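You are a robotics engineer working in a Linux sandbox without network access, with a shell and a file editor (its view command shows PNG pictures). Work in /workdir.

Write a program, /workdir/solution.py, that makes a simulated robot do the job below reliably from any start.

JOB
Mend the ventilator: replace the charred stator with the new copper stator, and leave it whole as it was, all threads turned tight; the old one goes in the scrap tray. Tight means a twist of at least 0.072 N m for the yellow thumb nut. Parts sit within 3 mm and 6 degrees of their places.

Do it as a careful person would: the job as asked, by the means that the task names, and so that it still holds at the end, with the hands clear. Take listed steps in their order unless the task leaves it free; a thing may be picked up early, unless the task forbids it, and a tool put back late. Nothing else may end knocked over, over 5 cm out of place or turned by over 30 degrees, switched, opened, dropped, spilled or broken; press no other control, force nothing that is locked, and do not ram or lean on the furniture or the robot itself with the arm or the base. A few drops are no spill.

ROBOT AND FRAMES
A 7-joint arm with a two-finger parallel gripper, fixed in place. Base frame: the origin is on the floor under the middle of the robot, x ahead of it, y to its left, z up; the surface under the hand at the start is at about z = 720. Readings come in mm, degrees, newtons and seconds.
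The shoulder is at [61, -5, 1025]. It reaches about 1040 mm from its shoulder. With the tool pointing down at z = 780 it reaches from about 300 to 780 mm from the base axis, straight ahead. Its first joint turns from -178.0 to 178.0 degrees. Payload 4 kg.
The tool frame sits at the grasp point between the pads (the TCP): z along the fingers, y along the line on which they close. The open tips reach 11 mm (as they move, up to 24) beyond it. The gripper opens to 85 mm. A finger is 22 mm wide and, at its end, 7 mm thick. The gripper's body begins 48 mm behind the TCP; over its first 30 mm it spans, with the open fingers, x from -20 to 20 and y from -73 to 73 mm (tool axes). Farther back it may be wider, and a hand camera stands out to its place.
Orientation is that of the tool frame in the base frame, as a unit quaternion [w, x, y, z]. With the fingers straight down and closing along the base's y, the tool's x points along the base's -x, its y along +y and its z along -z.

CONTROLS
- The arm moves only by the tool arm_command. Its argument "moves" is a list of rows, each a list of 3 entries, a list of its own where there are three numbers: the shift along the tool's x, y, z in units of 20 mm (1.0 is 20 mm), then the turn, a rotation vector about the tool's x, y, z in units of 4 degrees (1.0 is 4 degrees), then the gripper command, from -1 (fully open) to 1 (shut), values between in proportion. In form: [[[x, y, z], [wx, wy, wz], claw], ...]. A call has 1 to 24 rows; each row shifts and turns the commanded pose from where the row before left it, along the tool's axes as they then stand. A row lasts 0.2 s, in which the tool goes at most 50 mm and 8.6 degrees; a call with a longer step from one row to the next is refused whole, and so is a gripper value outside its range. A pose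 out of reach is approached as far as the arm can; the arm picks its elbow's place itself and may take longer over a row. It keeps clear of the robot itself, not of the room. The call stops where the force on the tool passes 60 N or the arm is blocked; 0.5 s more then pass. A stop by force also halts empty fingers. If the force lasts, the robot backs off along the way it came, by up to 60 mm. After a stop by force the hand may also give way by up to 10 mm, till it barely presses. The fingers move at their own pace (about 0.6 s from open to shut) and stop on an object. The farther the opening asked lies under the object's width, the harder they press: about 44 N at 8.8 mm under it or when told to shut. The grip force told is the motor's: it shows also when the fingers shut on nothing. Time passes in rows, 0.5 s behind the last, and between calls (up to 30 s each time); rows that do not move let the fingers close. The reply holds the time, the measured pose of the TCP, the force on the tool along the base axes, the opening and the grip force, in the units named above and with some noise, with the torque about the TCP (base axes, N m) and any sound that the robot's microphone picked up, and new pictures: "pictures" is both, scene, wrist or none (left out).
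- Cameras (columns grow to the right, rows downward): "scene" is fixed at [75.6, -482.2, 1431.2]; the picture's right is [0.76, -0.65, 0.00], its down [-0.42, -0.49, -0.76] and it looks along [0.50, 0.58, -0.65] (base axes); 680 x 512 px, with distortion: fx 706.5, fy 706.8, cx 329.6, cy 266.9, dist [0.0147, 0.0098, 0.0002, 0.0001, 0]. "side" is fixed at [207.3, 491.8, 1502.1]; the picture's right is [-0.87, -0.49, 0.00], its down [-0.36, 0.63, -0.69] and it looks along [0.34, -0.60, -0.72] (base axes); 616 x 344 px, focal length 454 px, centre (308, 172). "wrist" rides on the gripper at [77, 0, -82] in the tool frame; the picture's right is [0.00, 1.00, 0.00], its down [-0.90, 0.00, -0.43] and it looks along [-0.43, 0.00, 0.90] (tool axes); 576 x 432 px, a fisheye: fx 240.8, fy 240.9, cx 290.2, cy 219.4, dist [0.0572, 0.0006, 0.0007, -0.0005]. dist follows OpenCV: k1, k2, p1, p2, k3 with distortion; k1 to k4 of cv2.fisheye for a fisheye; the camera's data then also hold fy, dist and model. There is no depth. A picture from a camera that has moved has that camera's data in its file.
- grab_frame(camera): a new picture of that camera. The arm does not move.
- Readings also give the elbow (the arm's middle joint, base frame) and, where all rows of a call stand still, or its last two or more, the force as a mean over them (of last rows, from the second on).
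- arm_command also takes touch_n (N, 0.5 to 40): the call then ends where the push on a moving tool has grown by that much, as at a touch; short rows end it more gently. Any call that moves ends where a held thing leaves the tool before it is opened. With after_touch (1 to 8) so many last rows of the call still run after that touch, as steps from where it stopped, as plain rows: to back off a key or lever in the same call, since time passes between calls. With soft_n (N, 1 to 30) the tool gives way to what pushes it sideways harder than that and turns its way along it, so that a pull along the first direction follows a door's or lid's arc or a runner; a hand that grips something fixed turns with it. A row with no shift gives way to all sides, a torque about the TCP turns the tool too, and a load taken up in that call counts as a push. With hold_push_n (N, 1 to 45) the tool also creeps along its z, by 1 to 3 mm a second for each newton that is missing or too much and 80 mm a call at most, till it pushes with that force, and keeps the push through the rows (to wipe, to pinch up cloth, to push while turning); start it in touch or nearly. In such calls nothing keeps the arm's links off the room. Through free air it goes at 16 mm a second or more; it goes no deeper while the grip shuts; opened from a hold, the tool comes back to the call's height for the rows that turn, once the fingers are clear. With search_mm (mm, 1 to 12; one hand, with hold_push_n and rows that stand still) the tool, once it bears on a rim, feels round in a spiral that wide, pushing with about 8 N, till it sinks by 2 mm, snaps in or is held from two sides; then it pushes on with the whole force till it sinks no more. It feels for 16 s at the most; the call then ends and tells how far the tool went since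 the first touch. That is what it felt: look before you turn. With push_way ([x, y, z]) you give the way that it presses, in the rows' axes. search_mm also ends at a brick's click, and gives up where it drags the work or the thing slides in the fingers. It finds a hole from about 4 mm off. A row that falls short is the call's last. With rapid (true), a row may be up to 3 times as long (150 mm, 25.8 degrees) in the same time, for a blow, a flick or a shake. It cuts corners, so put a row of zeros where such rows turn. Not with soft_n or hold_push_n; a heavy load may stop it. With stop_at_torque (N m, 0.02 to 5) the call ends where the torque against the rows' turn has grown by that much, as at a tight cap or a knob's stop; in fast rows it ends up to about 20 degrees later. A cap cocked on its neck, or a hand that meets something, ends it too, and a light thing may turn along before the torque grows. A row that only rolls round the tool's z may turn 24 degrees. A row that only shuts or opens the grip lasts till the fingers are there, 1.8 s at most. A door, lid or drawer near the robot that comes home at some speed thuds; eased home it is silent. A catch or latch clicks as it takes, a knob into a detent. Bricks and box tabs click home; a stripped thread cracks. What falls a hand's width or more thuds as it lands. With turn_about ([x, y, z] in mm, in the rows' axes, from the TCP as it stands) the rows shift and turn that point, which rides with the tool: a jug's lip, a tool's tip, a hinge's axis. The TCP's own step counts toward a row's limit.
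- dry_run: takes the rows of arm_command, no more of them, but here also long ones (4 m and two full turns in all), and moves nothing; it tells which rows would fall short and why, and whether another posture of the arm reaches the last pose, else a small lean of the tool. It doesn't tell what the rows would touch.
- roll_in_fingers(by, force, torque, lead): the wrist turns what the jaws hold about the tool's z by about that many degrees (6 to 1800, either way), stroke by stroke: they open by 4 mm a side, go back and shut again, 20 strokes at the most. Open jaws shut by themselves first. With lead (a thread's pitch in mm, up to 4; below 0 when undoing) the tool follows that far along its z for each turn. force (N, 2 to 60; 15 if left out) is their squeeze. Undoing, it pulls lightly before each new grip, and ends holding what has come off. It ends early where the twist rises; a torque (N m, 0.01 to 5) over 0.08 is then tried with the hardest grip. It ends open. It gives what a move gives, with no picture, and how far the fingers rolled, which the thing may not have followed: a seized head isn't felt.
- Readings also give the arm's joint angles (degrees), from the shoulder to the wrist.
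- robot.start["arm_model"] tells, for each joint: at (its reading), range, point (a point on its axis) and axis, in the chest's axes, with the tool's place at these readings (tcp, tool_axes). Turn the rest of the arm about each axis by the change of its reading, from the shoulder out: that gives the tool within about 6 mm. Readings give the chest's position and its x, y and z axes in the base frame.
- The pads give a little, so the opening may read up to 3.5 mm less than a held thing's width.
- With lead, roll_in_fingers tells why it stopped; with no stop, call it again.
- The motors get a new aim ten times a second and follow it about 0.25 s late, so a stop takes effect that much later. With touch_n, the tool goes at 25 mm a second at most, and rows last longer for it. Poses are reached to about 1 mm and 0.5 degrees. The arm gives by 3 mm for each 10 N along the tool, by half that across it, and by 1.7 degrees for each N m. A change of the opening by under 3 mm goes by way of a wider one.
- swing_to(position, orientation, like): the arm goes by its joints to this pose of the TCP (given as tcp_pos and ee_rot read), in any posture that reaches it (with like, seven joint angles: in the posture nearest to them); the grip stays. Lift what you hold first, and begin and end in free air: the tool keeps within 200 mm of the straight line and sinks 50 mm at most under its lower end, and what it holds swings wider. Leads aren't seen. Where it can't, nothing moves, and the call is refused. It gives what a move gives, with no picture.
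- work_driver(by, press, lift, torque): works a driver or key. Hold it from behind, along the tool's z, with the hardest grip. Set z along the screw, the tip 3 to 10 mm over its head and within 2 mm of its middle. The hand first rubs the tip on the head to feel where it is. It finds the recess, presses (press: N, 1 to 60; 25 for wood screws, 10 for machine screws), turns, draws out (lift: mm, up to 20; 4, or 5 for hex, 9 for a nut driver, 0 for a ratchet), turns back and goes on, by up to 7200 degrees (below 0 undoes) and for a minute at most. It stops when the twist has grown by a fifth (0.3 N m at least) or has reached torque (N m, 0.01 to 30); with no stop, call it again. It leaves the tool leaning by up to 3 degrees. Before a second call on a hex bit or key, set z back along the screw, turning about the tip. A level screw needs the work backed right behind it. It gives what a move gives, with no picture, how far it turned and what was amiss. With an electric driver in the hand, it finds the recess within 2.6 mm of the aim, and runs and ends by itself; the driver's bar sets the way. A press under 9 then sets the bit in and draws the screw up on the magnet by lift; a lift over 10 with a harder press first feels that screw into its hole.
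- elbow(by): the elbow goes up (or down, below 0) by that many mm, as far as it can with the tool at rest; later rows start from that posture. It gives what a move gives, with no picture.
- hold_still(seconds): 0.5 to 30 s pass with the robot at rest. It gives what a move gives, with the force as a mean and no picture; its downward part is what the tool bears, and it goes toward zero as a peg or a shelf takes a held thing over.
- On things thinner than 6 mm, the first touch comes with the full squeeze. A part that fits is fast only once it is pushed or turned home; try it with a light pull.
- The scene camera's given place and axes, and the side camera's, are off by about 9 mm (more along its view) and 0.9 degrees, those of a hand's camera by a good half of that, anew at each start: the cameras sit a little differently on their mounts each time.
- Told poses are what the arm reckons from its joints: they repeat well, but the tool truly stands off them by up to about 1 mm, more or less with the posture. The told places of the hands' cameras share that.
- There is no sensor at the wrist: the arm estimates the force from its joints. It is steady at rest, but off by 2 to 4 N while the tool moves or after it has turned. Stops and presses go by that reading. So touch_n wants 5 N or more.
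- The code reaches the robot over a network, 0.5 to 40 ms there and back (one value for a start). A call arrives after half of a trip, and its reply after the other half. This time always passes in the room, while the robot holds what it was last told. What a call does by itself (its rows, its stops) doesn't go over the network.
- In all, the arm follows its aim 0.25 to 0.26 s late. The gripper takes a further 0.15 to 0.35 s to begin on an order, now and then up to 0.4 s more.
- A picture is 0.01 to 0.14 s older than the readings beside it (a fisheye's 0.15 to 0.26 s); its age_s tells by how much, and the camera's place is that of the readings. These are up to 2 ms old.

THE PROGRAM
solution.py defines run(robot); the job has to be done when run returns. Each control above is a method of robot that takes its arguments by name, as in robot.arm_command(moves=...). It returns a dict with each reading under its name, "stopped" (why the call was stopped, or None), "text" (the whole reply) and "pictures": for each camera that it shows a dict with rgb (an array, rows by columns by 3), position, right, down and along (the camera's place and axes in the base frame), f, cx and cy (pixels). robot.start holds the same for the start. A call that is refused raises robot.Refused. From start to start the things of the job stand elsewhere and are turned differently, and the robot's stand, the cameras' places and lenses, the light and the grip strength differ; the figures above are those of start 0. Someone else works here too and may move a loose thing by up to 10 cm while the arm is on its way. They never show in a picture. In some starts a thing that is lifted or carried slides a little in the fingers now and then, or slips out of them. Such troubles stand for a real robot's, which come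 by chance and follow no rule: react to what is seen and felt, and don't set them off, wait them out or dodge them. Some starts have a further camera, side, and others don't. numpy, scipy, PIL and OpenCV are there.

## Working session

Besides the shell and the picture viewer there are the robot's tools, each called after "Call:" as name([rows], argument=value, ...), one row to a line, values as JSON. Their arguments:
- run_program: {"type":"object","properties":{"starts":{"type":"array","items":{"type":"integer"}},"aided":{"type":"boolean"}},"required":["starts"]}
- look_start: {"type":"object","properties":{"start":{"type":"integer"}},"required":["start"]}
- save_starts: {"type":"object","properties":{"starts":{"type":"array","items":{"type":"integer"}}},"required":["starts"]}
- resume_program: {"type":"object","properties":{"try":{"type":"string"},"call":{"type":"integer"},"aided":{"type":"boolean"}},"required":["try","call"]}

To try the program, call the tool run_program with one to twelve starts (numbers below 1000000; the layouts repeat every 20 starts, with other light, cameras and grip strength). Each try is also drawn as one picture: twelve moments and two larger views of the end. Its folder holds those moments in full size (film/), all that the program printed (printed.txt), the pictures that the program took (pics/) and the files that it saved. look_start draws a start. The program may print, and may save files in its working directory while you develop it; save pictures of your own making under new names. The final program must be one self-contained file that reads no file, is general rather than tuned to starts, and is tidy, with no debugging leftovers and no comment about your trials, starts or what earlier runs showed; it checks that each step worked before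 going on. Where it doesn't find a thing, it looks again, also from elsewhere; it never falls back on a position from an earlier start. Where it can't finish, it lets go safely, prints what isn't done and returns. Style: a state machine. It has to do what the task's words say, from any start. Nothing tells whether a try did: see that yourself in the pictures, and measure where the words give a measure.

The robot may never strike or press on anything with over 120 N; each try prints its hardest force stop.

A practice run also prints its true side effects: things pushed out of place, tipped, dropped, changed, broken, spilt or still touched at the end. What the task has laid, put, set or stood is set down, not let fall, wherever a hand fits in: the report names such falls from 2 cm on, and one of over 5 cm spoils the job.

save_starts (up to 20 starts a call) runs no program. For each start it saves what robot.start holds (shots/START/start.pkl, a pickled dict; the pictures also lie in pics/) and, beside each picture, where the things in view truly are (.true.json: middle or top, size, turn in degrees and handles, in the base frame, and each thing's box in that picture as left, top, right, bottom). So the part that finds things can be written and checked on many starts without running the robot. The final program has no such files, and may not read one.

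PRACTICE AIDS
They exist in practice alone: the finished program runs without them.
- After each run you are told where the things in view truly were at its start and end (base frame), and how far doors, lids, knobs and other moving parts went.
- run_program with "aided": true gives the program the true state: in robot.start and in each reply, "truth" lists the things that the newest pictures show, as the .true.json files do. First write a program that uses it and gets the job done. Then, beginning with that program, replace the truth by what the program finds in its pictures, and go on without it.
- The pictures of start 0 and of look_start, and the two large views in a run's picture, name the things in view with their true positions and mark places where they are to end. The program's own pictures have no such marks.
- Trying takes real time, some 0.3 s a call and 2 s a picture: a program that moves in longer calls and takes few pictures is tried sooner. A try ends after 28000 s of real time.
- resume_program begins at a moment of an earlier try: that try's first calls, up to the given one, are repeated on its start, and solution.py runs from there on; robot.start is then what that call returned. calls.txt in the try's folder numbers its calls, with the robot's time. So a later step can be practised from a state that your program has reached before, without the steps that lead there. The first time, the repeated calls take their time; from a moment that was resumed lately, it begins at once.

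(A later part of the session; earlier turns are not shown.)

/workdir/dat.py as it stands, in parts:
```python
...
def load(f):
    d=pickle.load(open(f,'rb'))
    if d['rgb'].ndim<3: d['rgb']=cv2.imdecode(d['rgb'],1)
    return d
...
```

```bash
cd /workdir && cat src/collect.py; cat dat.py
```

```text
import pickle, json
np.set_printoptions(suppress=True, precision=1)
T0=720.
NAMES=dict(cap='white nose cap',impeller='blue impeller',collar='brown oil collar',nut='yellow thumb nut',bridge='bearing bridge',rotor='small rotor',old='charred stator',new='copper stator',rest='rotor rest',tray='scrap tray',leaflet='ventilator leaflet')
#        h, r, seat, grip, width, entry
PARTS=dict(cap=(21,12,126,27,23,132),impeller=(22,72,104,38,30,132),collar=(8,12,94,25.5,24,132),nut=(15,7,72,31,13,80),bridge=(26,40,68,40,22,121),rotor=(105,15,27,103,6,68),old=(38,40,38,32,58,73),new=(38,40,38,32,58,73))
def hand(w):
    return np.array([(0,s*(w/2+4),11.5,-tip_reach(w)) for s in(1,-1)]+[(0,s*(w/2+14),14,10) for s in(1,-1)]+[(0,s*53,21,35) for s in(1,-1)]+[(0,s*25,21,48) for s in(1,-1)]+[(0,0,46,78),(77,0,30,55),(55,0,48,130)])
class Job:
    def __init__(s,robot):
        s.r=robot; s.a=Arm(robot); s.f=open('detail.txt','w'); s.n=0; s.known={}; s.where={}; s.out=[]
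        s.upd(robot.start['truth']); s.C=np.array(s.known['cap'][0]['centre'][:2]+[0]); s.gf=40
        orig=s.a.send
        def send(rows,**o):
            try: return orig(rows,**o)
            finally:
                r=s.a.reply; h=[l for l in r['text'].split('\n') if 'heard' in l or 'went since' in l]
                print(f"   t={r['time_s']:.0f} n={len(rows)} p={s.a.pos} err={s.a.pos-s.a.aim} yaw={s.a.yaw:.0f} F={r['force']} w={r['grip_width']} gf={r['grasp_force']} j={r['joint angles']}",list(o),(r['stopped'] or '')[:60],h,file=s.f,flush=True)
        s.a.send=send
    def say(s,*x,loud=False):
        print(*x,file=s.f,flush=True)
        if loud: print(f"t={s.a.reply['time_s']:.0f}",*x)
    def upd(s,tr):
        for k,n in NAMES.items():
            l=[t for t in tr if t['name']==n]
            if l: s.known[k]=l
    def pic(s,tag,cam='wrist'):
        r=s.r.grab_frame(camera=cam); a=s.a
        d=dict(r['pictures'][cam]); d.update(tcp=a.reply['tcp_pos'],q=a.reply['ee_rot'],truth=r.get('truth'),w=a.width)
        d['rgb']=cv2.imencode('.png',d['rgb'])[1]
        pickle.dump(d,open(f'{s.n:03d}_{tag}.pkl','wb')); s.n+=1; s.upd(r['truth']); s.say('PIC',s.n-1,tag)
    def origin(s,k,near=None):
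        l=s.known[k]; t=min(l,key=lambda t:np.linalg.norm(np.array(t['centre'][:2])-near[:2])) if near is not None else l[0]
        p=np.array(t['centre'],float); p[2]=t['foot_top_z'][0]
        if t['tilt']>10: p[2]=t['centre'][2]
        if k=='impeller': p+=spin(t['yaw']+90)@[0,10.7,0]
        return p,t['yaw'],t['tilt']
    def discs(s,skip=None,blades=False):
        C=s.C; D=[(C[0],C[1],75,T0+28),(C[0],C[1],45,T0+100),(C[0],C[1],12,T0+147)]
        if blades: D.append((C[0],C[1],72,T0+126))
        for k,r,h in (('rest',24,120),('tray',80,45),('new',41,38)):
            if k!=skip and k in s.known: D.append((*s.known[k][0]['centre'][:2],r,T0+h))
        for k,p in s.where.items():
            if k!=skip: D.append((p[0],p[1],PARTS[k.rstrip('01')][1],T0+PARTS[k.rstrip('01')][0]))
        L=s.known['leaflet'][0]
        for u in np.arange(-90,91,15):
            for v in np.arange(-202,203,15): D.append((*(np.array(L['centre'])+spin(L['yaw']+90)@[u,v,0])[:2],10,T0+min(265,2.75*(105-abs(u)))))
        return np.array(D)
    def clear(s,p,yaw,w,D):
        H=hand(w); xy=p[:2]+H[:,:2]@attitude(yaw)[:2,:2].T
        d=np.linalg.norm(xy[:,None]-D[None,:,:2],axis=2)-H[:,2,None]-D[None,:,2]
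        return np.maximum(d,p[2]+H[:,3,None]-D[None,:,3]).min()
    def spot(s,k,yaw0):
        h,r,seat,grip,w,entry=PARTS[k]; D=s.discs(blades=k=='cap'); best=None
        N=np.array(s.known['new'][0]['centre'][:2])
        for dx in range(-150,160,10):
            for dy in range(-300,301,10):
                p=s.C+[dx,dy,T0+grip]
                if dx-r*0.7<-165 or np.hypot(*p[:2])<365 or np.linalg.norm(p[:2]-N)<r+85: continue
                c=(np.linalg.norm(D[:,:2]-p[:2],axis=1)-D[:,2]).min()-r
                if c<28: continue
                for yaw in (yaw0,yaw0-45,yaw0+45,yaw0+90,yaw0-90):
                    cost=np.hypot(dx,dy)+0.2*abs(yaw-yaw0)
                    if 40<=yaw<=330 and (best is None or cost<best[0]) and s.clear(p,yaw,w+18,D)>15: best=(cost,p,yaw)
        return best[1]-[0,0,grip],best[2]
    def travel(s,p,yaw,low=None,**kw):
        a=s.a; z=max(p[2],low or T0+180)
        if a.aim[2]<z-0.5: a.to_height(z,step=25)
        a.move([p[0],p[1],max(z,a.aim[2]) if abs(a.aim[2]-z)<1 else z],yaw,**kw)
        if p[2]<z-0.5: a.to_height(p[2],rest=kw.get('rest',0))
    def held(s,k,tag):
        s.pic(tag); p,y,t=s.origin(k,s.a.pos); o=s.a.axes.T@(p-s.a.pos)
        if np.linalg.norm(o-s.o)>2.2: s.say('SLIDE',k,tag,o-s.o,'tilt',t,'w',s.a.width,loud=True)
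        if s.a.width<2: raise Dropped('empty')
        s.o=o; return y
    def grasp(s,k,p,yaw,tag,lever=0):
        a=s.a; h,r,seat,grip,w,entry=PARTS[k]
        for _ in range(3):
            s.travel(p+[0,0,grip+45]-lever*attitude(yaw)[:,0],yaw,width=min(85,w+18),rest=2); s.pic(tag+'_see')
            q,y,t=s.origin(k,p)
            if t>10: raise Setback(f'{k} tilted {t}')
            if np.linalg.norm(q-p)<4: break
            s.say('MOVED',k,q-p,loud=True); p=q
        if np.linalg.norm(q[:2]-s.C[:2])<3: q[:2]=s.C[:2]
        a.move(q+[0,0,grip+12]-lever*attitude(yaw)[:,0]); a.touch_down(q[2]+grip,8); a.grip(0); s.gf=a.squeeze
        s.o=a.axes.T@(q-a.pos); s.pic(tag+'_grip'); return y
    def down(s,k,p,tag,entry,tol=2.0):
        """p: origin goal. returns True if seated"""
        a=s.a
        for attempt in range(3):
            s.held(k,tag+'_held')
            goal=p-a.aim_axes@s.o
            a.move(goal+[0,0,entry-p[2]+8],step=15)
            for tries in range(4):
                a.move([goal[0],goal[1],goal[2]-3],step=3,touch_n=6)
                e=a.pos-goal; s.say('DOWN',k,tag,attempt,tries,e)
                if e[2]<tol: return True
                s.say('search',k,tag,e,loud=True); a.feel_around(4)
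                if a.pos[2]-goal[2]<tol: return True
                if a.pos[2]-goal[2]>e[2]-2: break
            a.move(goal+[0,0,entry-p[2]+14],s.yaw,step=15,rest=2)
        raise Setback('no way in: '+k)
    def let_go(s,k,tag):
        a=s.a; a.grip(min(85,PARTS[k][4]+16)); a.to_height(a.aim[2]+45,step=20,rest=2); s.pic(tag+'_after')
    def carry(s,k,p,yaw,entry):
        a=s.a; s.yaw=yaw
        low=max(T0+180 if k not in('old','new') else 0,T0+{'rotor':85,'old':95,'new':95}.get(k,147)+s.o[2])
        s.travel(np.array([p[0],p[1],entry+14+s.o[2]]),yaw,low=low,rest=2)
    def guarded(s,k,f,name):
        for i in range(4):
            try: return f(i)
            except Dropped:
                a=s.a; at=a.pos; a.grip(60); a.to_height(max(a.aim[2],T0+200),rest=2); s.pic(name+'_drop'); s.pic(name+'_dropscene','scene')
                p,y,t=s.origin(k,at); s.say('DROP',name,'tcp',at-s.C,'now',p-s.C,y,t,loud=True)
                s.last=p
        raise Setback('drops')
    def remove(s,k,yaw,name=None,start=None):
        name=name or k; a=s.a; h,r,seat,grip,w,entry=PARTS[k]; s.last=s.C+[0,0,T0+seat]
        def f(i):
            if start and i==0: start()
            elif k=='nut' and s.last[2]>T0+20: raise Setback('nut on the fan')
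            else: s.grasp(k,s.last,yaw,name+'_off')
            a.to_height(max(a.aim[2]+20,T0+entry+14+s.o[2]),step=8,rest=2); s.held(k,name+'_up')
            if k=='bridge' and s.origin('rotor')[0][2]>T0+32: raise Setback('rotor came along')
            if k=='rotor': p,y,e=s.origin('rest')[0]+[0,0,13],90,T0+22
            elif k=='old': p,y,e=s.origin('tray')[0]*[1,1,0]+[0,0,T0+4],yaw,T0+28
            else: (p,y),e=s.spot(k,yaw),T0+2
            s.carry(k,p,y,e)
            if k in('rotor','old'):
                s.pic(name+'_goal'); q=s.origin({'rotor':'rest','old':'tray'}[k])[0]
                if np.linalg.norm(q[:2]-p[:2])>4: s.say('MOVED goal',k,q-p,loud=True); p[:2]=q[:2]; s.carry(k,p,y,e+20)
            s.down(k,p,name+'_park',e,tol=3); s.let_go(k,name+'_park')
            if k not in('rotor','old'): s.where[name]=p
            s.parked[name]=(p,y)
        s.guarded(k,f,name)
    def fit(s,k,yaw,name=None,at=None,then=None,lever=0):
        name=name or k; a=s.a; h,r,seat,grip,w,entry=PARTS[k]; at=s.C if at is None else at
        s.last,y0=s.parked[name]
        def f(i):
            y1=y0; yaw1=yaw
            if k=='new':
                s.travel(s.C+[0,120,T0+230],90,rest=2); s.pic('new_find'); s.last,yt,_=s.origin('new'); D=s.discs('new')
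                y1=max([y for y in (yt%90+90*j for j in range(5)) if 40<=y<=340],key=lambda y:min(25,s.clear(s.last+[0,0,32],y,76,D))-0.02*abs(y-150))
                if s.last[0]>s.C[0]+150: s.travel(np.array([s.C[0]+120,s.last[1],T0+200]),y1)
            yp=s.grasp(k,s.last,y1,name+'_on',lever)
            a.to_height(a.aim[2]+60,step=8,rest=2); s.held(k,name+'_lift')
            if k=='new':
                yaw1=(y1+(-90-yp)-45)%180+45
                if s.last[0]>s.C[0]+150: s.travel(np.array([s.C[0]+120,s.last[1],T0+140]),y1,low=T0+140)
            if k=='bridge': yaw1=(y1+(-90-yp)-45)%180+45
            if k=='impeller': yaw1=(y1+(-90-yp)-45)%120+45
            p=at*[1,1,0]+[0,0,T0+seat+(5 if k=='nut' else 6 if k=='cap' else 0)]
            s.carry(k,p,yaw1,T0+entry); s.down(k,p-[0,0,3 if k=='cap' else 0],name+'_fit',T0+entry,tol=1.8)
            s.where.pop(name,None)
            if then: then()
            s.let_go(k,name+'_fit'); s.say('FIT',name,s.origin(k,p)[0]-s.C,s.origin(k,p)[1:])
        s.guarded(k,f,name)
    def pinch(s,F): return max(0,12.9-8.8*F/s.gmax)
    def at_nut(s,N,yaw,lever,z,**kw): s.a.move(N+[0,0,z]-lever*attitude(yaw)[:,0],yaw,**kw)
    def nut_top(s,N,y0):
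        a=s.a; s.at_nut(N,y0,4,T0+122,width=0,rest=2); a.touch_down(T0+105,5); z=a.pos[2]; a.to_height(T0+122); return z
    def probe(s,lever,sign,F):
        a=s.a; a.grip(s.pinch(F)); W=[(a.width,a.squeeze,a.reply['wrist_torque'][2])]
        for _ in range(3): a.turn_about(lever,10*sign); W.append((a.width,a.squeeze,a.reply['wrist_torque'][2]))
        a.grip(20); a.turn_about(lever,-30*sign); return W
    def nutstate(s,N):
        r=s.r.grab_frame(camera='wrist'); s.upd(r['truth']); return s.origin('nut',N)
    def unscrew(s,N,y0,name):
        a=s.a; s.travel(N+[0,0,T0+150],y0,width=30,rest=2); s.pic(name+'_see')
        top=s.nut_top(N,y0); s.tops[name]=top; dz=top-(T0+87+24.2); s.say('TOP',name,top); dz=float(np.clip(dz,-2,2))
        s.at_nut(N,y0-15,6,T0+122,width=21,rest=1); a.to_height(T0+102+dz,step=10)
        for _ in range(2): s.say('LOOSEN',name,s.probe(6,1,26),s.nutstate(N)[1])
        s.at_nut(N,y0-27,7.5,T0+102+dz); a.strokes(7.5,54,18,s.pinch(15),20)
        a.to_height(T0+108+dz); s.at_nut(N,y0-47,4,T0+108+dz); a.strokes(4,94,10,s.pinch(15),20)
        for k in range(14):
            a.grip(s.pinch(19)); a.turn_about(4,94); z0=a.pos[2]; F0=a.reply['force'][2]; a.to_height(T0+110.5+dz,rest=2)
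            s.say('PULL',k,round(a.pos[2]-z0,1),round(a.reply['force'][2]-F0,1),a.width)
            if a.pos[2]-z0>1.5: break
            a.to_height(T0+108+dz); a.grip(20); a.turn_about(4,-94)
        s.say('FREE after',k); a.grip(0); s.o=np.array([4,0,31.])
    def screw(s,N,y0,name):
        a=s.a; dz=float(np.clip(s.tops[name]-(T0+87+24.2),-2,2))
        a.grip(s.pinch(22)); a.to_height(a.aim[2]-1); a.turn_about(s.o[0],-80); z0=a.pos[2]; F0=a.reply['force'][2]
        a.to_height(z0+2.5,rest=2); s.say('CAUGHT',name,round(a.pos[2]-z0,1),round(a.reply['force'][2]-F0,1)); a.to_height(z0); a.grip(20)
        s.at_nut(N,y0+47,4,T0+108+dz); a.strokes(4,-94,12,s.pinch(15),20)
        s.at_nut(N,y0+27,7.5,T0+108+dz); a.to_height(T0+102+dz); a.strokes(7.5,-54,15,s.pinch(15),20)
        for k in range(7):
            s.at_nut(N,y0+15,6,T0+102+dz); W=s.probe(6,-1,15); s.say('RUN',name,k,W,s.nutstate(N))
            if np.ptp([w[0] for w in W])>0.45: break
            s.at_nut(N,y0+27,7.5,T0+102+dz); a.strokes(7.5,-54,3,s.pinch(15),20)
        s.at_nut(N,y0+15,6,T0+102+dz)
        for j in range(3): s.say('TIGHT',name,s.probe(6,-1,24),s.nutstate(N))
        a.to_height(T0+122); s.say('SEAT',name,k,round(s.nut_top(N,y0)-s.tops[name],1),loud=True)
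    def push_cap(s):
        a=s.a
        for F in (10,18): a.move(a.aim-[0,0,8],step=1.5,touch_n=F); s.say('CAP',F,a.pos[2]+0-s.o[2],[l for l in a.reply['text'].split('\n') if 'heard' in l])
    def run(s):
        a=s.a; C=s.C; s.parked={}; s.tops={}
        a.swing(C+[0,0,990])
        for k,(dx,dy,yaw,z) in enumerate([(0,-110,90,990),(0,150,90,950),(-30,100,180,950),(-30,-100,180,950),(-20,-30,270,950)]):
            a.move(C+[dx,dy,z],yaw,rest=2); s.pic('survey')
        s.remove('cap',180); s.gmax=s.gf; s.say('gmax',s.gmax)
        s.remove('impeller',135); s.remove('collar',135)
        nuts=[('nut0',C+[-23,23,0],135),('nut1',C+[23,-23,0],315)]
        for name,N,y0 in nuts: s.remove('nut',y0,name,start=lambda:s.unscrew(N,y0,name))
        s.remove('bridge',135); s.remove('rotor',90); s.remove('old',90)
        s.parked['new']=(s.origin('new')[0],90)
        s.fit('new',90); s.known.pop('new'); s.known['new']=[dict(centre=[0,0,0])]; s.fit('rotor',90); s.fit('bridge',135)
        for name,N,y0 in nuts: s.fit('nut',y0+40,name,at=N,then=lambda:s.screw(N,y0,name),lever=4)
        s.fit('collar',135); s.fit('impeller',135); s.fit('cap',180,then=s.push_cap)
        a.move(C+[-30,0,960],180,rest=2); s.pic('end')
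def run(robot):
    j=Job(robot)
    try: j.run(); print('ALL DONE')
    except Setback as e: print('GAVE UP',e); j.pic('fail'); j.pic('failscene','scene')
import pickle,glob,cv2,numpy as np,os,re
RUNS=sorted(glob.glob('runs/02[01]_start*'),key=lambda r:int(r.split('start')[1]))
def load(f):
    d=pickle.load(open(f,'rb'))
    if d['rgb'].ndim<3: d['rgb']=cv2.imdecode(d['rgb'],1)
    return d
def find(run,tag): return sorted(glob.glob(f'{run}/[0-9][0-9][0-9]_{tag}.pkl'))
def sheet(ims,cols,f='v/a.png',labels=None):
    H=max(i.shape[0] for i in ims); W=max(i.shape[1] for i in ims)
    ims=[np.ascontiguousarray(np.pad(i,((0,H-i.shape[0]),(0,W-i.shape[1]),(0,0)))) for i in ims]
    for i,l in zip(ims,labels or []): cv2.putText(i,str(l),(3,12),0,0.42,(255,255,0),1)
    while len(ims)%cols: ims.append(np.zeros_like(ims[0]))
    cv2.imwrite(f,np.vstack([np.hstack(ims[i:i+cols]) for i in range(0,len(ims),cols)])[:,:,::-1])
def lib(*names):
    g={}; exec(compile(''.join(open(f'src/{n}.py').read()+'\n' for n in ('head','arm','camera')+names),'lib','exec'),g); return g
def tr(d,name): return [t for t in d['truth'] if t['name']==name]
def centre(run): return np.array(tr(load(find(run,'survey')[2]),'white nose cap')[0]['centre'][:2]+[0.])
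NAMES=dict(cap='white nose cap',impeller='blue impeller',collar='brown oil collar',nut='yellow thumb nut',bridge='bearing bridge',rotor='small rotor',old='charred stator',new='copper stator',rest='rotor rest',tray='scrap tray',leaflet='ventilator leaflet')
from scipy.spatial.transform import Rotation as Rot
def hand(d): return (np.array(d['tcp'],float),Rot.from_quat(np.roll(d['q'],-1)).as_matrix(),d['w'])
def Rz(a): return Rot.from_euler('z',a,degrees=True).as_matrix()
HT=dict(cap=21,impeller=22,collar=8,nut=15,bridge=26,rotor=105,old=38,new=38,rest=22,tray=28)
YOFF=dict(impeller=0,bridge=45,old=45,new=45)
def true_pose(d,k,near=None):
    l=tr(d,NAMES[k])
    if not l: return None
    near=np.array(d['tcp']) if near is None else near
    t=min(l,key=lambda t:np.linalg.norm(np.array(t['centre'][:2])-near[:2]))
    p=np.array(t['centre'],float); p[2]=np.mean(t['foot_top_z'])-HT[k]/2
    if k=='impeller': p+=Rz(t['yaw']+90)@[0,10.7,0]
    return t['yaw']+YOFF.get(k,0),p,t['tilt']
def overlay(d,v,pts,centre=None,half=60,size=330):
    u=v.pixels(pts); c=np.round((u.min(0)+u.max(0))/2 if centre is None else centre).astype(int)
    half=int(max(half,np.ptp(u,axis=0).max()*0.6)); x0,y0=c-half; sc=size/(2*half)
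    im=np.pad(d['rgb'],((400,400),(400,400),(0,0)))[y0+400:y0+400+2*half,x0+400:x0+400+2*half]
    im=cv2.resize((255*(im/255.)**0.75).astype(np.uint8),(size,size),interpolation=cv2.INTER_CUBIC)
    for p in (u-[x0,y0]+0.5)*sc-0.5: cv2.circle(im,tuple(np.round(p*16).astype(int)),7,(255,0,60),-1,cv2.LINE_AA,4)
    return im
```

```bash
cd /workdir && cat t_map.py; echo -----; cat t_cal.py; echo -----; cat t_imp.py; echo -----; cat t_hand.py; echo ----; cat t_nuts.py; ls runs | tail -20; ls runs/021_start0 | head -100 | tr '\n' ' '
```

```text
import sys,time; from dat import *
cv2.setNumThreads(1)
globals().update(lib('shapes','fit','terrain')); M=pickle.load(open('mounts.pkl','rb')); np.set_printoptions(suppress=True,precision=1,linewidth=170)
KN={'new':'new stator','old':'old stator','nut':'nut 1'}
ims=[]
for r in RUNS[int(sys.argv[1])::2]:
    t0=time.time(); C=centre(r)+[0,0,720]; ds=[load(f) for f in find(r,'survey')]; vs=[View(d,hand(d),M[r][1]) for d in ds]
    v0=View(ds[0],hand(ds[0]),np.zeros(6)); g=ground_grid(C+[30,40,0],400,5,824); P=spot([v0],KINDS['impeller'],g,ways_to_lie(KINDS['impeller'],False))
    out=f"{r[9:]:8s} imp {(P.origin-C)[:2]} {P.score:.2f}"
    things={'frame':Pose(np.eye(3),C),'impeller':Pose(spin(-90),C+104*Z),'cap':Pose(np.eye(3),C+126*Z)}
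    cl=lambda:[p.points(cloud(KINDS[n])) for n,p in things.items()]
    T=Terrain(C)
    for v in vs: T.update(v.without(cl()))
    for k in ('tray','rest','new'):
        K=KINDS[KN.get(k,k)]; g=T.grid.copy(); g[...,2][~T.top()|(T.strangers(cl())>60)]=np.nan
        P=spot([v.without(cl()) for v in vs],K,g,ways_to_lie(K,False)); things[KN.get(k,k)]=P
        tp=[x for x in (true_pose(d,k) for d in ds) if x]
        out+=f" | {k} {(P.origin-tp[-1][1])[:2] if tp else P.origin-C} {wrap(P.yaw-tp[-1][0],K.period) if tp and K.period else 0:.0f} {P.score:.2f}"
    print(out,round(time.time()-t0,1),flush=True)
    def draw():
        h=np.maximum(T.strangers(cl()),T.relief(cl())); im=cv2.applyColorMap(np.uint8(np.sqrt(h/280)*255),cv2.COLORMAP_JET)[...,::-1].copy(); im[~T.top()]=0
        return cv2.resize(im[50:,15:-15],None,fx=1.5,fy=1.5,interpolation=cv2.INTER_NEAREST)
    ims.append(draw())
pickle.dump(ims,open(f'v/m{sys.argv[1]}.pkl','wb'))
-----
from dat import *; import time
globals().update(lib()); np.set_printoptions(suppress=True,precision=2)
M={}
for r in RUNS:
    C=centre(r); t=time.time()
    V=[View(load(f)) for f in find(r,'survey')]
    m=calibrate(V,C,720); t=time.time()-t
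    V2=V+[View(load(f)) for tag in('cap_park_after','collar_park_after','nut0_park_after','nut0_see','nut1_see') for f in find(r,tag)]
    m2=calibrate(V2,C,720); M[r]=(m,m2)
    print(r[5:],m,m2-m,round(t,1))
pickle.dump(M,open('mounts.pkl','wb'))
-----
from dat import *
globals().update(lib()); M=pickle.load(open('mounts.pkl','rb'))
r='runs/021_start9'; C=centre(r); m=M[r][1]
ims=[]
fs=find(r,'survey')[:1]+find(r,'survey')[2:5]+find(r,'cap_off_see')+find(r,'impeller_off_see')
for f in fs:
    d=load(f); v=View(d,m); g=ground_grid(C,80,0.4,831)
    im=sample(np.float32(d['rgb']),v.pixels(g)).clip(0,255).astype(np.uint8).transpose(1,0,2)[::-1].copy()
    for k in range(-80,81,20):
        for j in range(-80,81,20): cv2.circle(im,(int(200+k/.4),int(200-j/.4)),1,(255,0,0),-1)
    ims.append(im)
sheet(ims,3)
-----
import sys,time; from dat import *
cv2.setNumThreads(1)
globals().update(lib('shapes','fit')); M=pickle.load(open('mounts.pkl','rb')); np.set_printoptions(suppress=True,precision=2,linewidth=170)
rng=np.random.default_rng(0); ims=[]
for k in sys.argv[2:]:
  n='nut?' if k=='nut' else k
  for tags in ((n+'_lift',n+'_park_held'),(n+'_up',n+'_fit_held')):
    E=[]; t=time.time(); bad=0
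    for r in RUNS:
        for f in sum((find(r,tag) for tag in tags),[]):
            d=load(f); v=View(d,hand(d),M[r][0]); tp=true_pose(d,k)
            if tp is None or d['w']<2 or np.linalg.norm(tp[1][:2]-d['tcp'][:2])>20 or tp[2]>2: continue
            y,p,tilt=tp; K=KINDS[k]; tcp,A,w=hand(d)
            P=refine([v],K,Pose(spin(y),p),[X,Y],[Z] if K.period else [])
            Q=refine([v],K,P,list(A.T),[Z] if K.period else [])
            e0=A.T@(P.origin-p); e=A.T@(Q.origin-p)
            E.append([e0[0],(A.T@(P.origin-tcp))[1],P.score,e[0],e[2],Q.score-P.score])
            if len(E) in(2,7,12): ims.append(overlay(d,v,P.points(Sketch(v,K,P).edge_points[:150]),half=20,size=250))
    E=np.array(E); print(f'{tags[-1]:18s}',len(E),'med',np.median(E,0),'sd',E.std(0),'min',E[:,2].min().round(2),flush=True)
sheet(ims,6,sys.argv[1])
----
from dat import *
globals().update(lib('shapes','fit')); M=pickle.load(open('mounts.pkl','rb')); np.set_printoptions(suppress=True,precision=2,linewidth=170)
for r in RUNS:
    C=centre(r); out=[]
    def V(tag): d=load(find(r,tag)[0]); return View(d,hand(d),M[r][0])
    vs=[V('collar_off_see'),V('nut0_see'),V('nut0_park_after'),V('collar_park_after')]
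    N=[refine(vs[:2],KINDS['nut'],Pose(np.eye(3),C+[s*23,-s*23,792]),[X,Y]).origin for s in(1,-1)]
    B=refine([V('bridge_off_see')],KINDS['bridge'],Pose(spin(135),C+[0,0,788]),[X,Y],[Z])
    cap=refine([V('cap_off_see')],KINDS['cap'],Pose(spin(135),C+[0,0,846]),[X,Y])
    sv=[View(d,hand(d),M[r][0]) for d in map(load,find(r,'survey'))]
    imp=refine(sv,KINDS['impeller'],Pose(spin(-90),C+[0,0,824]),[X,Y],[Z])
    imp3=refine(sv,KINDS['impeller'],Pose(spin(-90),C+[0,0,824]),[X,Y,Z],[Z])
    print(r[9:].ljust(8),round(np.linalg.norm(N[0]-N[1])/2,2),'yaw',round(heading(N[1]-N[0]),1),round(B.yaw,1),'C nuts',((N[0]+N[1])/2-C)[:2],'bridge',(B.origin-C)[:2],'cap',(cap.origin-C)[:2],'imp',(imp.origin-C)[:2],(imp3.origin-C)[2].round(1))
015_start7
016_start0
017_start0
018_start0
019_start0
020_start2
020_start6
020_start8
021_start0
021_start1
021_start11
021_start13
021_start14
021_start15
021_start16
021_start17
021_start18
021_start3
021_start5
021_start9
000_survey.pkl 001_survey.pkl 002_survey.pkl 003_survey.pkl 004_survey.pkl 005_cap_off_see.pkl 006_cap_off_grip.pkl 007_cap_up.pkl 008_cap_park_held.pkl 009_cap_park_after.pkl 010_impeller_off_see.pkl 011_impeller_off_grip.pkl 012_impeller_up.pkl 013_impeller_park_held.pkl 014_impeller_park_after.pkl 015_collar_off_see.pkl 016_collar_off_grip.pkl 017_collar_up.pkl 018_collar_park_held.pkl 019_collar_park_after.pkl 020_nut0_see.pkl 021_nut0_up.pkl 022_nut0_park_held.pkl 023_nut0_park_after.pkl 024_nut1_see.pkl 025_nut1_up.pkl 026_nut1_park_held.pkl 027_nut1_park_after.pkl 028_bridge_off_see.pkl 029_bridge_off_grip.pkl 030_bridge_up.pkl 031_bridge_park_held.pkl 032_bridge_park_after.pkl 033_rotor_off_see.pkl 034_rotor_off_grip.pkl 035_rotor_up.pkl 036_rotor_goal.pkl 037_rotor_park_held.pkl 038_rotor_park_after.pkl 039_old_off_see.pkl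 040_old_off_grip.pkl 041_old_up.pkl 042_old_goal.pkl 043_old_park_held.pkl 044_old_park_after.pkl 045_new_find.pkl 046_new_on_see.pkl 047_new_on_grip.pkl 048_new_lift.pkl 049_new_fit_held.pkl 050_new_fit_after.pkl 051_rotor_on_see.pkl 052_rotor_on_grip.pkl 053_rotor_lift.pkl 054_rotor_fit_held.pkl 055_rotor_fit_after.pkl 056_bridge_on_see.pkl 057_bridge_on_grip.pkl 058_bridge_lift.pkl 059_bridge_fit_held.pkl 060_bridge_fit_after.pkl 061_nut0_on_see.pkl 062_nut0_on_grip.pkl 063_nut0_lift.pkl 064_nut0_fit_held.pkl 065_nut0_fit_after.pkl 066_nut1_on_see.pkl 067_nut1_on_grip.pkl 068_nut1_lift.pkl 069_nut1_fit_held.pkl 070_nut1_fit_after.pkl 071_collar_on_see.pkl 072_collar_on_grip.pkl 073_collar_lift.pkl 074_collar_fit_held.pkl 075_collar_fit_after.pkl 076_impeller_on_see.pkl 077_impeller_on_grip.pkl 078_impeller_lift.pkl 079_impeller_fit_held.pkl 080_impeller_fit_after.pkl 081_cap_on_see.pkl 082_cap_on_grip.pkl 083_cap_lift.pkl 084_cap_fit_held.pkl 085_cap_fit_after.pkl 086_end.pkl calls.txt detail.txt film film.png pics printed.txt solution.py 
```

View /workdir/start0/pics/000_scene.png

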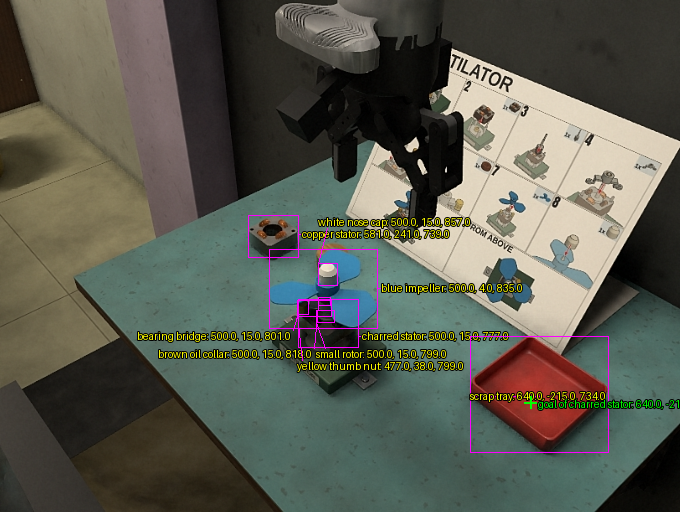

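```bash
cd /workdir && grep -v "^   t=" runs/021_start0/detail.txt | grep -v ^PIC | cut -c1-220 | head -90; cat runs/021_start0/printed.txt | tail -30 | cut -c1-250
```

```text
DOWN cap cap_park 0 0 [-0.2 -0.2 -0.5]
gmax 43.6
DOWN impeller impeller_park 0 0 [ 0.6 -0.1  0.3]
DOWN collar collar_park 0 0 [ 0.  -1.  -0.1]
TOP nut0 830.7
LOOSEN nut0 [(13.6, 22.6, 0.12), (13.6, 22.5, 0.1), (13.6, 22.4, 0.0), (13.6, 22.2, -0.12)] -60.0
LOOSEN nut0 [(14.0, 25.1, 0.01), (14.0, 25.5, 0.16), (14.0, 25.4, -0.07), (14.0, 25.6, -0.02)] -30.0
PULL 0 0.0 -6.1 12.9
PULL 1 0.0 -5.9 12.9
PULL 2 2.2 -1.3 12.9
FREE after 2
DOWN nut nut0_park 0 0 [-0.6  0.2 -0.3]
TOP nut1 830.7
LOOSEN nut1 [(13.6, 22.6, 0.04), (13.6, 22.5, -0.04), (13.6, 23.1, -0.02), (13.6, 22.5, -0.07)] -59.0
LOOSEN nut1 [(14.0, 26.0, 0.0), (14.0, 26.0, -0.2), (14.0, 25.9, -0.19), (14.0, 25.4, -0.06)] -29.0
PULL 0 0.0 -5.5 12.9
PULL 1 0.0 -5.0 12.9
PULL 2 0.1 -8.1 12.9
PULL 3 1.6 -3.5 12.9
FREE after 3
DOWN nut nut1_park 0 0 [ 0.  -0.2 -0.6]
DOWN bridge bridge_park 0 0 [ 0.4  0.4 -0.7]
DOWN rotor rotor_park 0 0 [0.1 0.1 0.2]
DOWN old old_park 0 0 [ 0.3 -1.1 -0.4]
DOWN new new_fit 0 0 [-0.4 -0.6 24.1]
search new new_fit [-0.4 -0.6 24.1]
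FIT new [ -1.   0. 758.] (90.0, 0)
DOWN rotor rotor_fit 0 0 [-0.2  0.   0.3]
FIT rotor [  0.   0. 747.] (-90.0, 0)
DOWN bridge bridge_fit 0 0 [ 0.4 -0.  -0.6]
FIT bridge [  0.   0. 788.] (-90.0, 0)
DOWN nut nut0_fit 0 0 [-0.1 -0.3 -0.3]
CAUGHT nut0 0.1 -9.5
RUN nut0 0 [(12.9, 12.4, -0.17), (12.9, 12.5, -0.16), (12.9, 12.4, -0.23), (12.9, 12.9, -0.17)] (array([477.,  38., 793.]), -172.0, 0)
RUN nut0 1 [(13.3, 11.6, 0.02), (13.3, 12.2, -0.05), (13.3, 11.8, -0.07), (12.9, 12.6, -0.31)] (array([477.,  38., 792.]), 6.0, 0)
RUN nut0 2 [(13.3, 13.6, -0.11), (13.3, 13.3, 0.0), (14.0, 15.2, 0.12), (14.0, 15.9, -0.03)] (array([477.,  38., 792.]), -103.0, 0)
TIGHT nut0 [(13.3, 22.4, -0.03), (13.3, 22.5, -0.18), (13.3, 22.3, 0.15), (13.6, 24.0, 0.16)] (array([477.,  38., 792.]), -113.0, 0)
TIGHT nut0 [(14.0, 22.6, -0.03), (13.3, 20.8, -0.17), (13.3, 20.6, 0.26), (13.6, 21.7, -0.01)] (array([477.,  38., 792.]), -114.0, 0)
TIGHT nut0 [(14.0, 22.2, -0.2), (13.3, 20.4, -0.2), (13.3, 20.3, 0.03), (13.6, 22.1, 0.02)] (array([477.,  38., 792.]), -114.0, 0)
SEAT nut0 2 0.0
FIT nut0 [-23.  23. 792.] (-114.0, 0)
DOWN nut nut1_fit 0 0 [-0.2  0.2 -0.8]
CAUGHT nut1 0.1 -7.9
RUN nut1 0 [(13.6, 13.2, -0.14), (13.6, 13.4, -0.04), (13.6, 12.7, -0.05), (13.6, 13.2, 0.03)] (array([523.,  -8., 792.]), 86.0, 0)
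RUN nut1 1 [(13.6, 12.5, -0.2), (13.3, 11.1, 0.0), (12.9, 11.1, -0.27), (12.9, 11.1, -0.03)] (array([523.,  -8., 792.]), -82.0, 0)
TIGHT nut1 [(14.0, 24.7, -0.04), (14.0, 24.9, -0.06), (14.0, 24.4, 0.24), (14.0, 25.0, 0.05)] (array([523.,  -8., 792.]), -101.0, 0)
TIGHT nut1 [(13.3, 19.5, -0.07), (13.3, 19.3, 0.17), (13.6, 21.0, 0.19), (14.0, 22.6, 0.19)] (array([523.,  -8., 792.]), -107.0, 0)
TIGHT nut1 [(13.6, 21.4, -0.03), (12.9, 20.8, 0.14), (13.6, 21.6, 0.05), (14.0, 23.3, 0.22)] (array([523.,  -8., 792.]), -110.0, 0)
SEAT nut1 1 -0.1
FIT nut1 [ 23. -23. 792.] (-110.0, 0)
DOWN collar collar_fit 0 0 [-0.6 -0.4  1.1]
FIT collar [  0.  -1. 814.] (-93.0, 0)
DOWN impeller impeller_fit 0 0 [ 0.  -0.1 -0.7]
FIT impeller [  0.   -0.3 824. ] (-90.0, 0)
DOWN cap cap_fit 0 0 [ 0.5  0.4 -1.3]
CAP 10 846.6028591828448 ['heard: snap']
CAP 18 846.6028591828448 []
FIT cap [  0.   0. 846.] (-91.0, 0)
t=470 search new new_fit [-0.4 -0.6 24.1]
t=700 SEAT nut0 2 0.0
t=864 SEAT nut1 1 -0.1
ALL DONE
```

```bash
cd /workdir && sed -n 1,45p runs/021_start0/detail.txt | cut -c1-230; python3 -c "
import pickle
d=pickle.load(open('shots/0/start.pkl','rb'))
print(d.keys()); print(d['text'][:1500]); print(d['arm_model'])
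print({k:v for k,v in d['pictures']['wrist'].items() if k!='rgb'})"
```

```text
   t=5 n=5 p=[498.9 -94.6 989. ] err=[-1.1  0.4 -1. ] yaw=90 F=[6.2, -1.5, -0.8] w=85.0 gf=0.1 j=[-5.5, 22.0, 9.7, 90.0, -3.8, 68.5, -74.3] []  []
PIC 0 survey
   t=8 n=9 p=[500.3 165.3 949.8] err=[ 0.3  0.3 -0.2] yaw=90 F=[5.5, -1.5, -0.8] w=85.0 gf=0.0 j=[23.7, 26.6, 5.0, 90.3, -2.6, 63.1, -108.2] []  []
PIC 1 survey
   t=11 n=14 p=[470.2 115.4 950.3] err=[0.2 0.4 0.3] yaw=180 F=[8.6, -2.4, -1.7] w=85.0 gf=0.0 j=[3.6, 22.4, -16.3, 98.2, 6.9, 60.2, -22.4] []  []
PIC 2 survey
   t=13 n=7 p=[469.8 -85.7 949.3] err=[-0.2 -0.7 -0.7] yaw=180 F=[8.9, -1.9, -1.0] w=85.0 gf=0.0 j=[-20.3, 21.1, -11.1, 99.7, 4.4, 59.5, 7.5] []  []
PIC 3 survey
   t=17 n=14 p=[480.1 -15.  949.8] err=[ 0.1  0.  -0.2] yaw=270 F=[6.2, -1.6, -1.0] w=85.0 gf=0.0 j=[-26.6, 24.8, -34.1, 98.6, 15.3, 61.4, 77.4] []  []
PIC 4 survey
   t=20 n=14 p=[500.3  14.7 917.6] err=[ 0.3 -0.3 -0.4] yaw=180 F=[8.1, -2.8, -1.5] w=41.3 gf=0.0 j=[-5.6, 26.0, -10.5, 98.8, 5.6, 55.6, -7.1] []  []
PIC 5 cap_off_see
   t=21 n=1 p=[500.1  14.6 884. ] err=[ 0.1 -0.4 -1. ] yaw=180 F=[8.4, -2.3, -0.9] w=41.3 gf=0.0 j=[-6.4, 29.0, -11.8, 101.4, 7.6, 50.2, -8.8] []  []
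   t=22 n=4 p=[500.1  14.2 872.5] err=[ 0.1 -0.8 -0.5] yaw=180 F=[-0.1, 0.0, 0.8] w=41.3 gf=0.0 j=[-6.2, 30.0, -11.5, 102.3, 7.8, 48.3, -9.0] ['touch_n']  []
   t=24 n=2 p=[500.   14.4 872.4] err=[ 0.  -0.6 -0.6] yaw=180 F=[0.1, -0.4, 0.7] w=22.8 gf=43.6 j=[-6.2, 30.0, -11.5, 102.3, 7.8, 48.3, -9.1] []  []
PIC 6 cap_off_grip
   t=25 n=5 p=[500.3  15.1 892.2] err=[ 0.3  0.1 -0.8] yaw=180 F=[-0.1, -0.1, -1.0] w=22.8 gf=44.3 j=[-6.4, 28.2, -11.8, 100.8, 7.2, 51.5, -8.6] []  ['heard: pop']
PIC 7 cap_up
   t=26 n=1 p=[500.1  15.3 899.4] err=[ 0.1  0.3 -0.6] yaw=180 F=[-0.4, 0.2, -1.3] w=22.8 gf=43.5 j=[-6.5, 27.6, -11.9, 100.3, 7.1, 52.6, -8.5] []  []
   t=28 n=8 p=[ 529.6 -115.6  899.1] err=[-0.4 -0.6 -0.9] yaw=135 F=[-1.4, 0.1, 1.2] w=22.8 gf=43.8 j=[-13.3, 31.7, 1.2, 91.8, -1.0, 56.4, -29.9] []  []
   t=30 n=6 p=[ 529.5 -115.4  760.8] err=[-0.5 -0.4 -1.4] yaw=135 F=[-0.3, 0.7, -0.4] w=22.8 gf=43.7 j=[-13.2, 44.8, 1.4, 98.8, -2.0, 36.5, -29.6] []  []
PIC 8 cap_park_held
   t=31 n=1 p=[ 531.  -115.9  755.4] err=[ 0.5 -0.6 -1.4] yaw=135 F=[0.1, 1.0, 0.5] w=22.8 gf=44.0 j=[-13.2, 45.5, 1.4, 98.6, -2.0, 36.0, -29.5] []  []
   t=33 n=5 p=[ 530.3 -115.5  746.3] err=[0. 0. 0.] yaw=135 F=[-0.9, -1.0, 0.7] w=22.8 gf=44.1 j=[-13.2, 46.5, 1.4, 98.8, -2.1, 34.7, -29.5] ['touch_n'] stopped in row 5: the force on the tool changed by as much a []
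DOWN cap cap_park 0 0 [-0.2 -0.2 -0.5]
   t=34 n=2 p=[ 530.3 -115.5  746.2] err=[ 0.   0.  -0.1] yaw=135 F=[-0.8, -1.1, 0.3] w=38.8 gf=0.1 j=[-13.2, 46.5, 1.4, 98.8, -2.1, 34.7, -29.5] []  []
   t=36 n=5 p=[ 530.9 -115.2  791.4] err=[0.6 0.3 0.1] yaw=135 F=[-0.4, -0.9, -1.2] w=38.8 gf=0.2 j=[-13.0, 41.6, 1.7, 97.7, -2.0, 40.7, -29.6] []  []
PIC 9 cap_park_after
gmax 43.6
   t=37 n=5 p=[ 530.7 -114.8  906.8] err=[ 0.4  0.7 -0.2] yaw=135 F=[0.0, -1.0, -0.8] w=38.8 gf=0.1 j=[-12.4, 31.2, 2.4, 91.1, -1.7, 57.6, -29.9] []  []
   t=39 n=6 p=[500.8  15.3 906.8] err=[ 0.8  0.3 -0.2] yaw=135 F=[-0.9, -1.6, -0.9] w=47.6 gf=0.0 j=[3.1, 26.5, 1.6, 99.6, -0.6, 54.1, -46.1] []  []
PIC 10 impeller_off_see
   t=40 n=1 p=[500.7  15.2 873. ] err=[ 0.7  0.2 -1. ] yaw=135 F=[-0.1, -0.2, -0.7] w=47.6 gf=0.0 j=[3.1, 29.5, 1.7, 102.1, -0.8, 48.7, -45.9] []  []
   t=41 n=4 p=[500.4  15.  861.5] err=[ 0.4  0.  -0.5] yaw=135 F=[-0.6, -0.8, 0.0] w=47.6 gf=0.1 j=[3.1, 30.5, 1.7, 103.0, -0.9, 46.7, -45.9] ['touch_n']  []
   t=42 n=2 p=[500.3  14.9 861.5] err=[ 0.3 -0.1 -0.5] yaw=135 F=[-0.8, -0.7, 0.0] w=30.1 gf=43.9 j=[3.1, 30.5, 1.7, 103.0, -0.9, 46.7, -45.9] []  []
PIC 11 impeller_off_grip
   t=45 n=8 p=[500.   15.2 903.2] err=[ 0.   0.2 -0.3] yaw=135 F=[-0.1, 0.0, -1.0] w=30.1 gf=43.1 j=[3.3, 26.7, 1.9, 100.0, -0.8, 53.5, -45.9] []  []
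PIC 12 impeller_up
   t=46 n=1 p=[500.2  15.2 904.8] err=[ 0.2  0.2 -0.4] yaw=135 F=[0.0, -0.5, -1.0] w=30.1 gf=43.2 j=[3.3, 26.6, 1.9, 99.9, -0.8, 53.8, -45.9] []  []
   t=48 n=7 p=[ 390.  -124.8  905.3] err=[0.  0.2 0.1] yaw=135 F=[-0.9, 0.0, -0.7] w=29.7 gf=44.5 j=[-16.4, 16.7, 5.3, 115.9, -1.7, 47.5, -22.2] []  []
   t=49 n=6 p=[ 389.7 -125.2  773.7] err=[-0.3 -0.2 -0.5] yaw=135 F=[-0.6, -0.7, 0.6] w=29.7 gf=43.8 j=[-18.2, 33.8, 3.6, 124.0, -4.6, 22.4, -19.4] []  []
PIC 13 impeller_park_held
   t=50 n=1 p=[ 390.9 -124.7  766.1] err=[ 0.3  0.3 -0.6] yaw=135 F=[-0.4, -0.7, 0.6] w=29.7 gf=43.7 j=[-18.1, 35.0, 3.4, 124.1, -4.8, 21.1, -19.5] []  []
   t=52 n=5 p=[ 391.2 -125.1  757. ] err=[0. 0. 0.] yaw=135 F=[-0.5, 0.2, 0.4] w=29.7 gf=43.8 j=[-18.3, 36.4, 3.2, 124.2, -4.9, 19.6, -19.3] ['touch_n'] stopped in row 5: the force on the tool changed by as much a []
DOWN impeller impeller_park 0 0 [ 0.6 -0.1  0.3]
dict_keys(['stopped', 'text', 'time_s', 'tcp_pos', 'ee_rot', 'force', 'wrist_torque', 'grip_width', 'grasp_force', 'joint angles', 'elbow', 'chest position', 'chest axes', 'pictures', 'arm_model'])
time_s: 0.0
tcp_pos: [442.4, -125.0, 1074.1]
ee_rot: [0.0, 0.0, 1.0, 0.0]
force: [0.0, 0.0, 0.0]
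wrist_torque: [0.0, 0.0, 0.0]
grip_width: 85.0
grasp_force: 0.1
joint angles: [12.7, 14.2, 40.6, 87.9, -9.3, 81.4, -151.6]
elbow: [165.8, 16.8, 1432.0]
chest position: [-0.1, -0.1, 1024.9]
chest axes: [[1.0, -0.0004, 0.0], [0.0004, 1.0, 0.0], [0.0, 0.0, 1.0]]
{'at': [12.72, 14.17, 40.56, 87.85, -9.26, 81.42, -151.62], 'range': [[-175.0, 175.0], [-126.0, 126.0], [-175.0, 175.0], [2.0, 145.0], [-175.0, 175.0], [-117.0, 117.0], [-175.0, 175.0]], 'point': [[60.0, 0.0, -128.4], [61.2, -5.2, 0.0], [112.8, -0.1, 204.0], [165.9, 16.8, 406.9], [350.1, -75.5, 374.8], [442.3, -125.1, 359.0], [442.4, -124.9, 191.5]], 'axis': [[0.0, 0.0, 1.0], [-0.2202, 0.9754, 0.0], [-0.2387, -0.0539, -0.9696], [0.4477, 0.8799, -0.1592], [-0.8701, 0.4697, 0.1494], [0.4751, 0.88, 0.0], [0.0003, -0.0002, 1.0]], 'slides': [False, False, False, False, False, False, False], 'tcp': [442.3, -124.9, 49.5], 'tool_axes': [[-1.0, -0.0002, 0.0003], [-0.0002, 1.0, 0.0002], [-0.0003, 0.0002, -1.0]]}
{'position': array([ 365.4, -124.7, 1156.2]), 'right': array([3.e-04, 1.e+00, 8.e-04]), 'down': array([ 9.030e-01, -5.000e-04,  4.296e-01]), 'along': array([ 4.296e-01,  6.000e-04, -9.030e-01]), 'f': 240.8, 'cx': 290.2, 'cy': 219.4, 'fy': 240.9, 'dist': array([ 0.0572,  0.0006,  0.0007, -0.0005]), 'model': 'fisheye', 'age_s': 0.191}
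```

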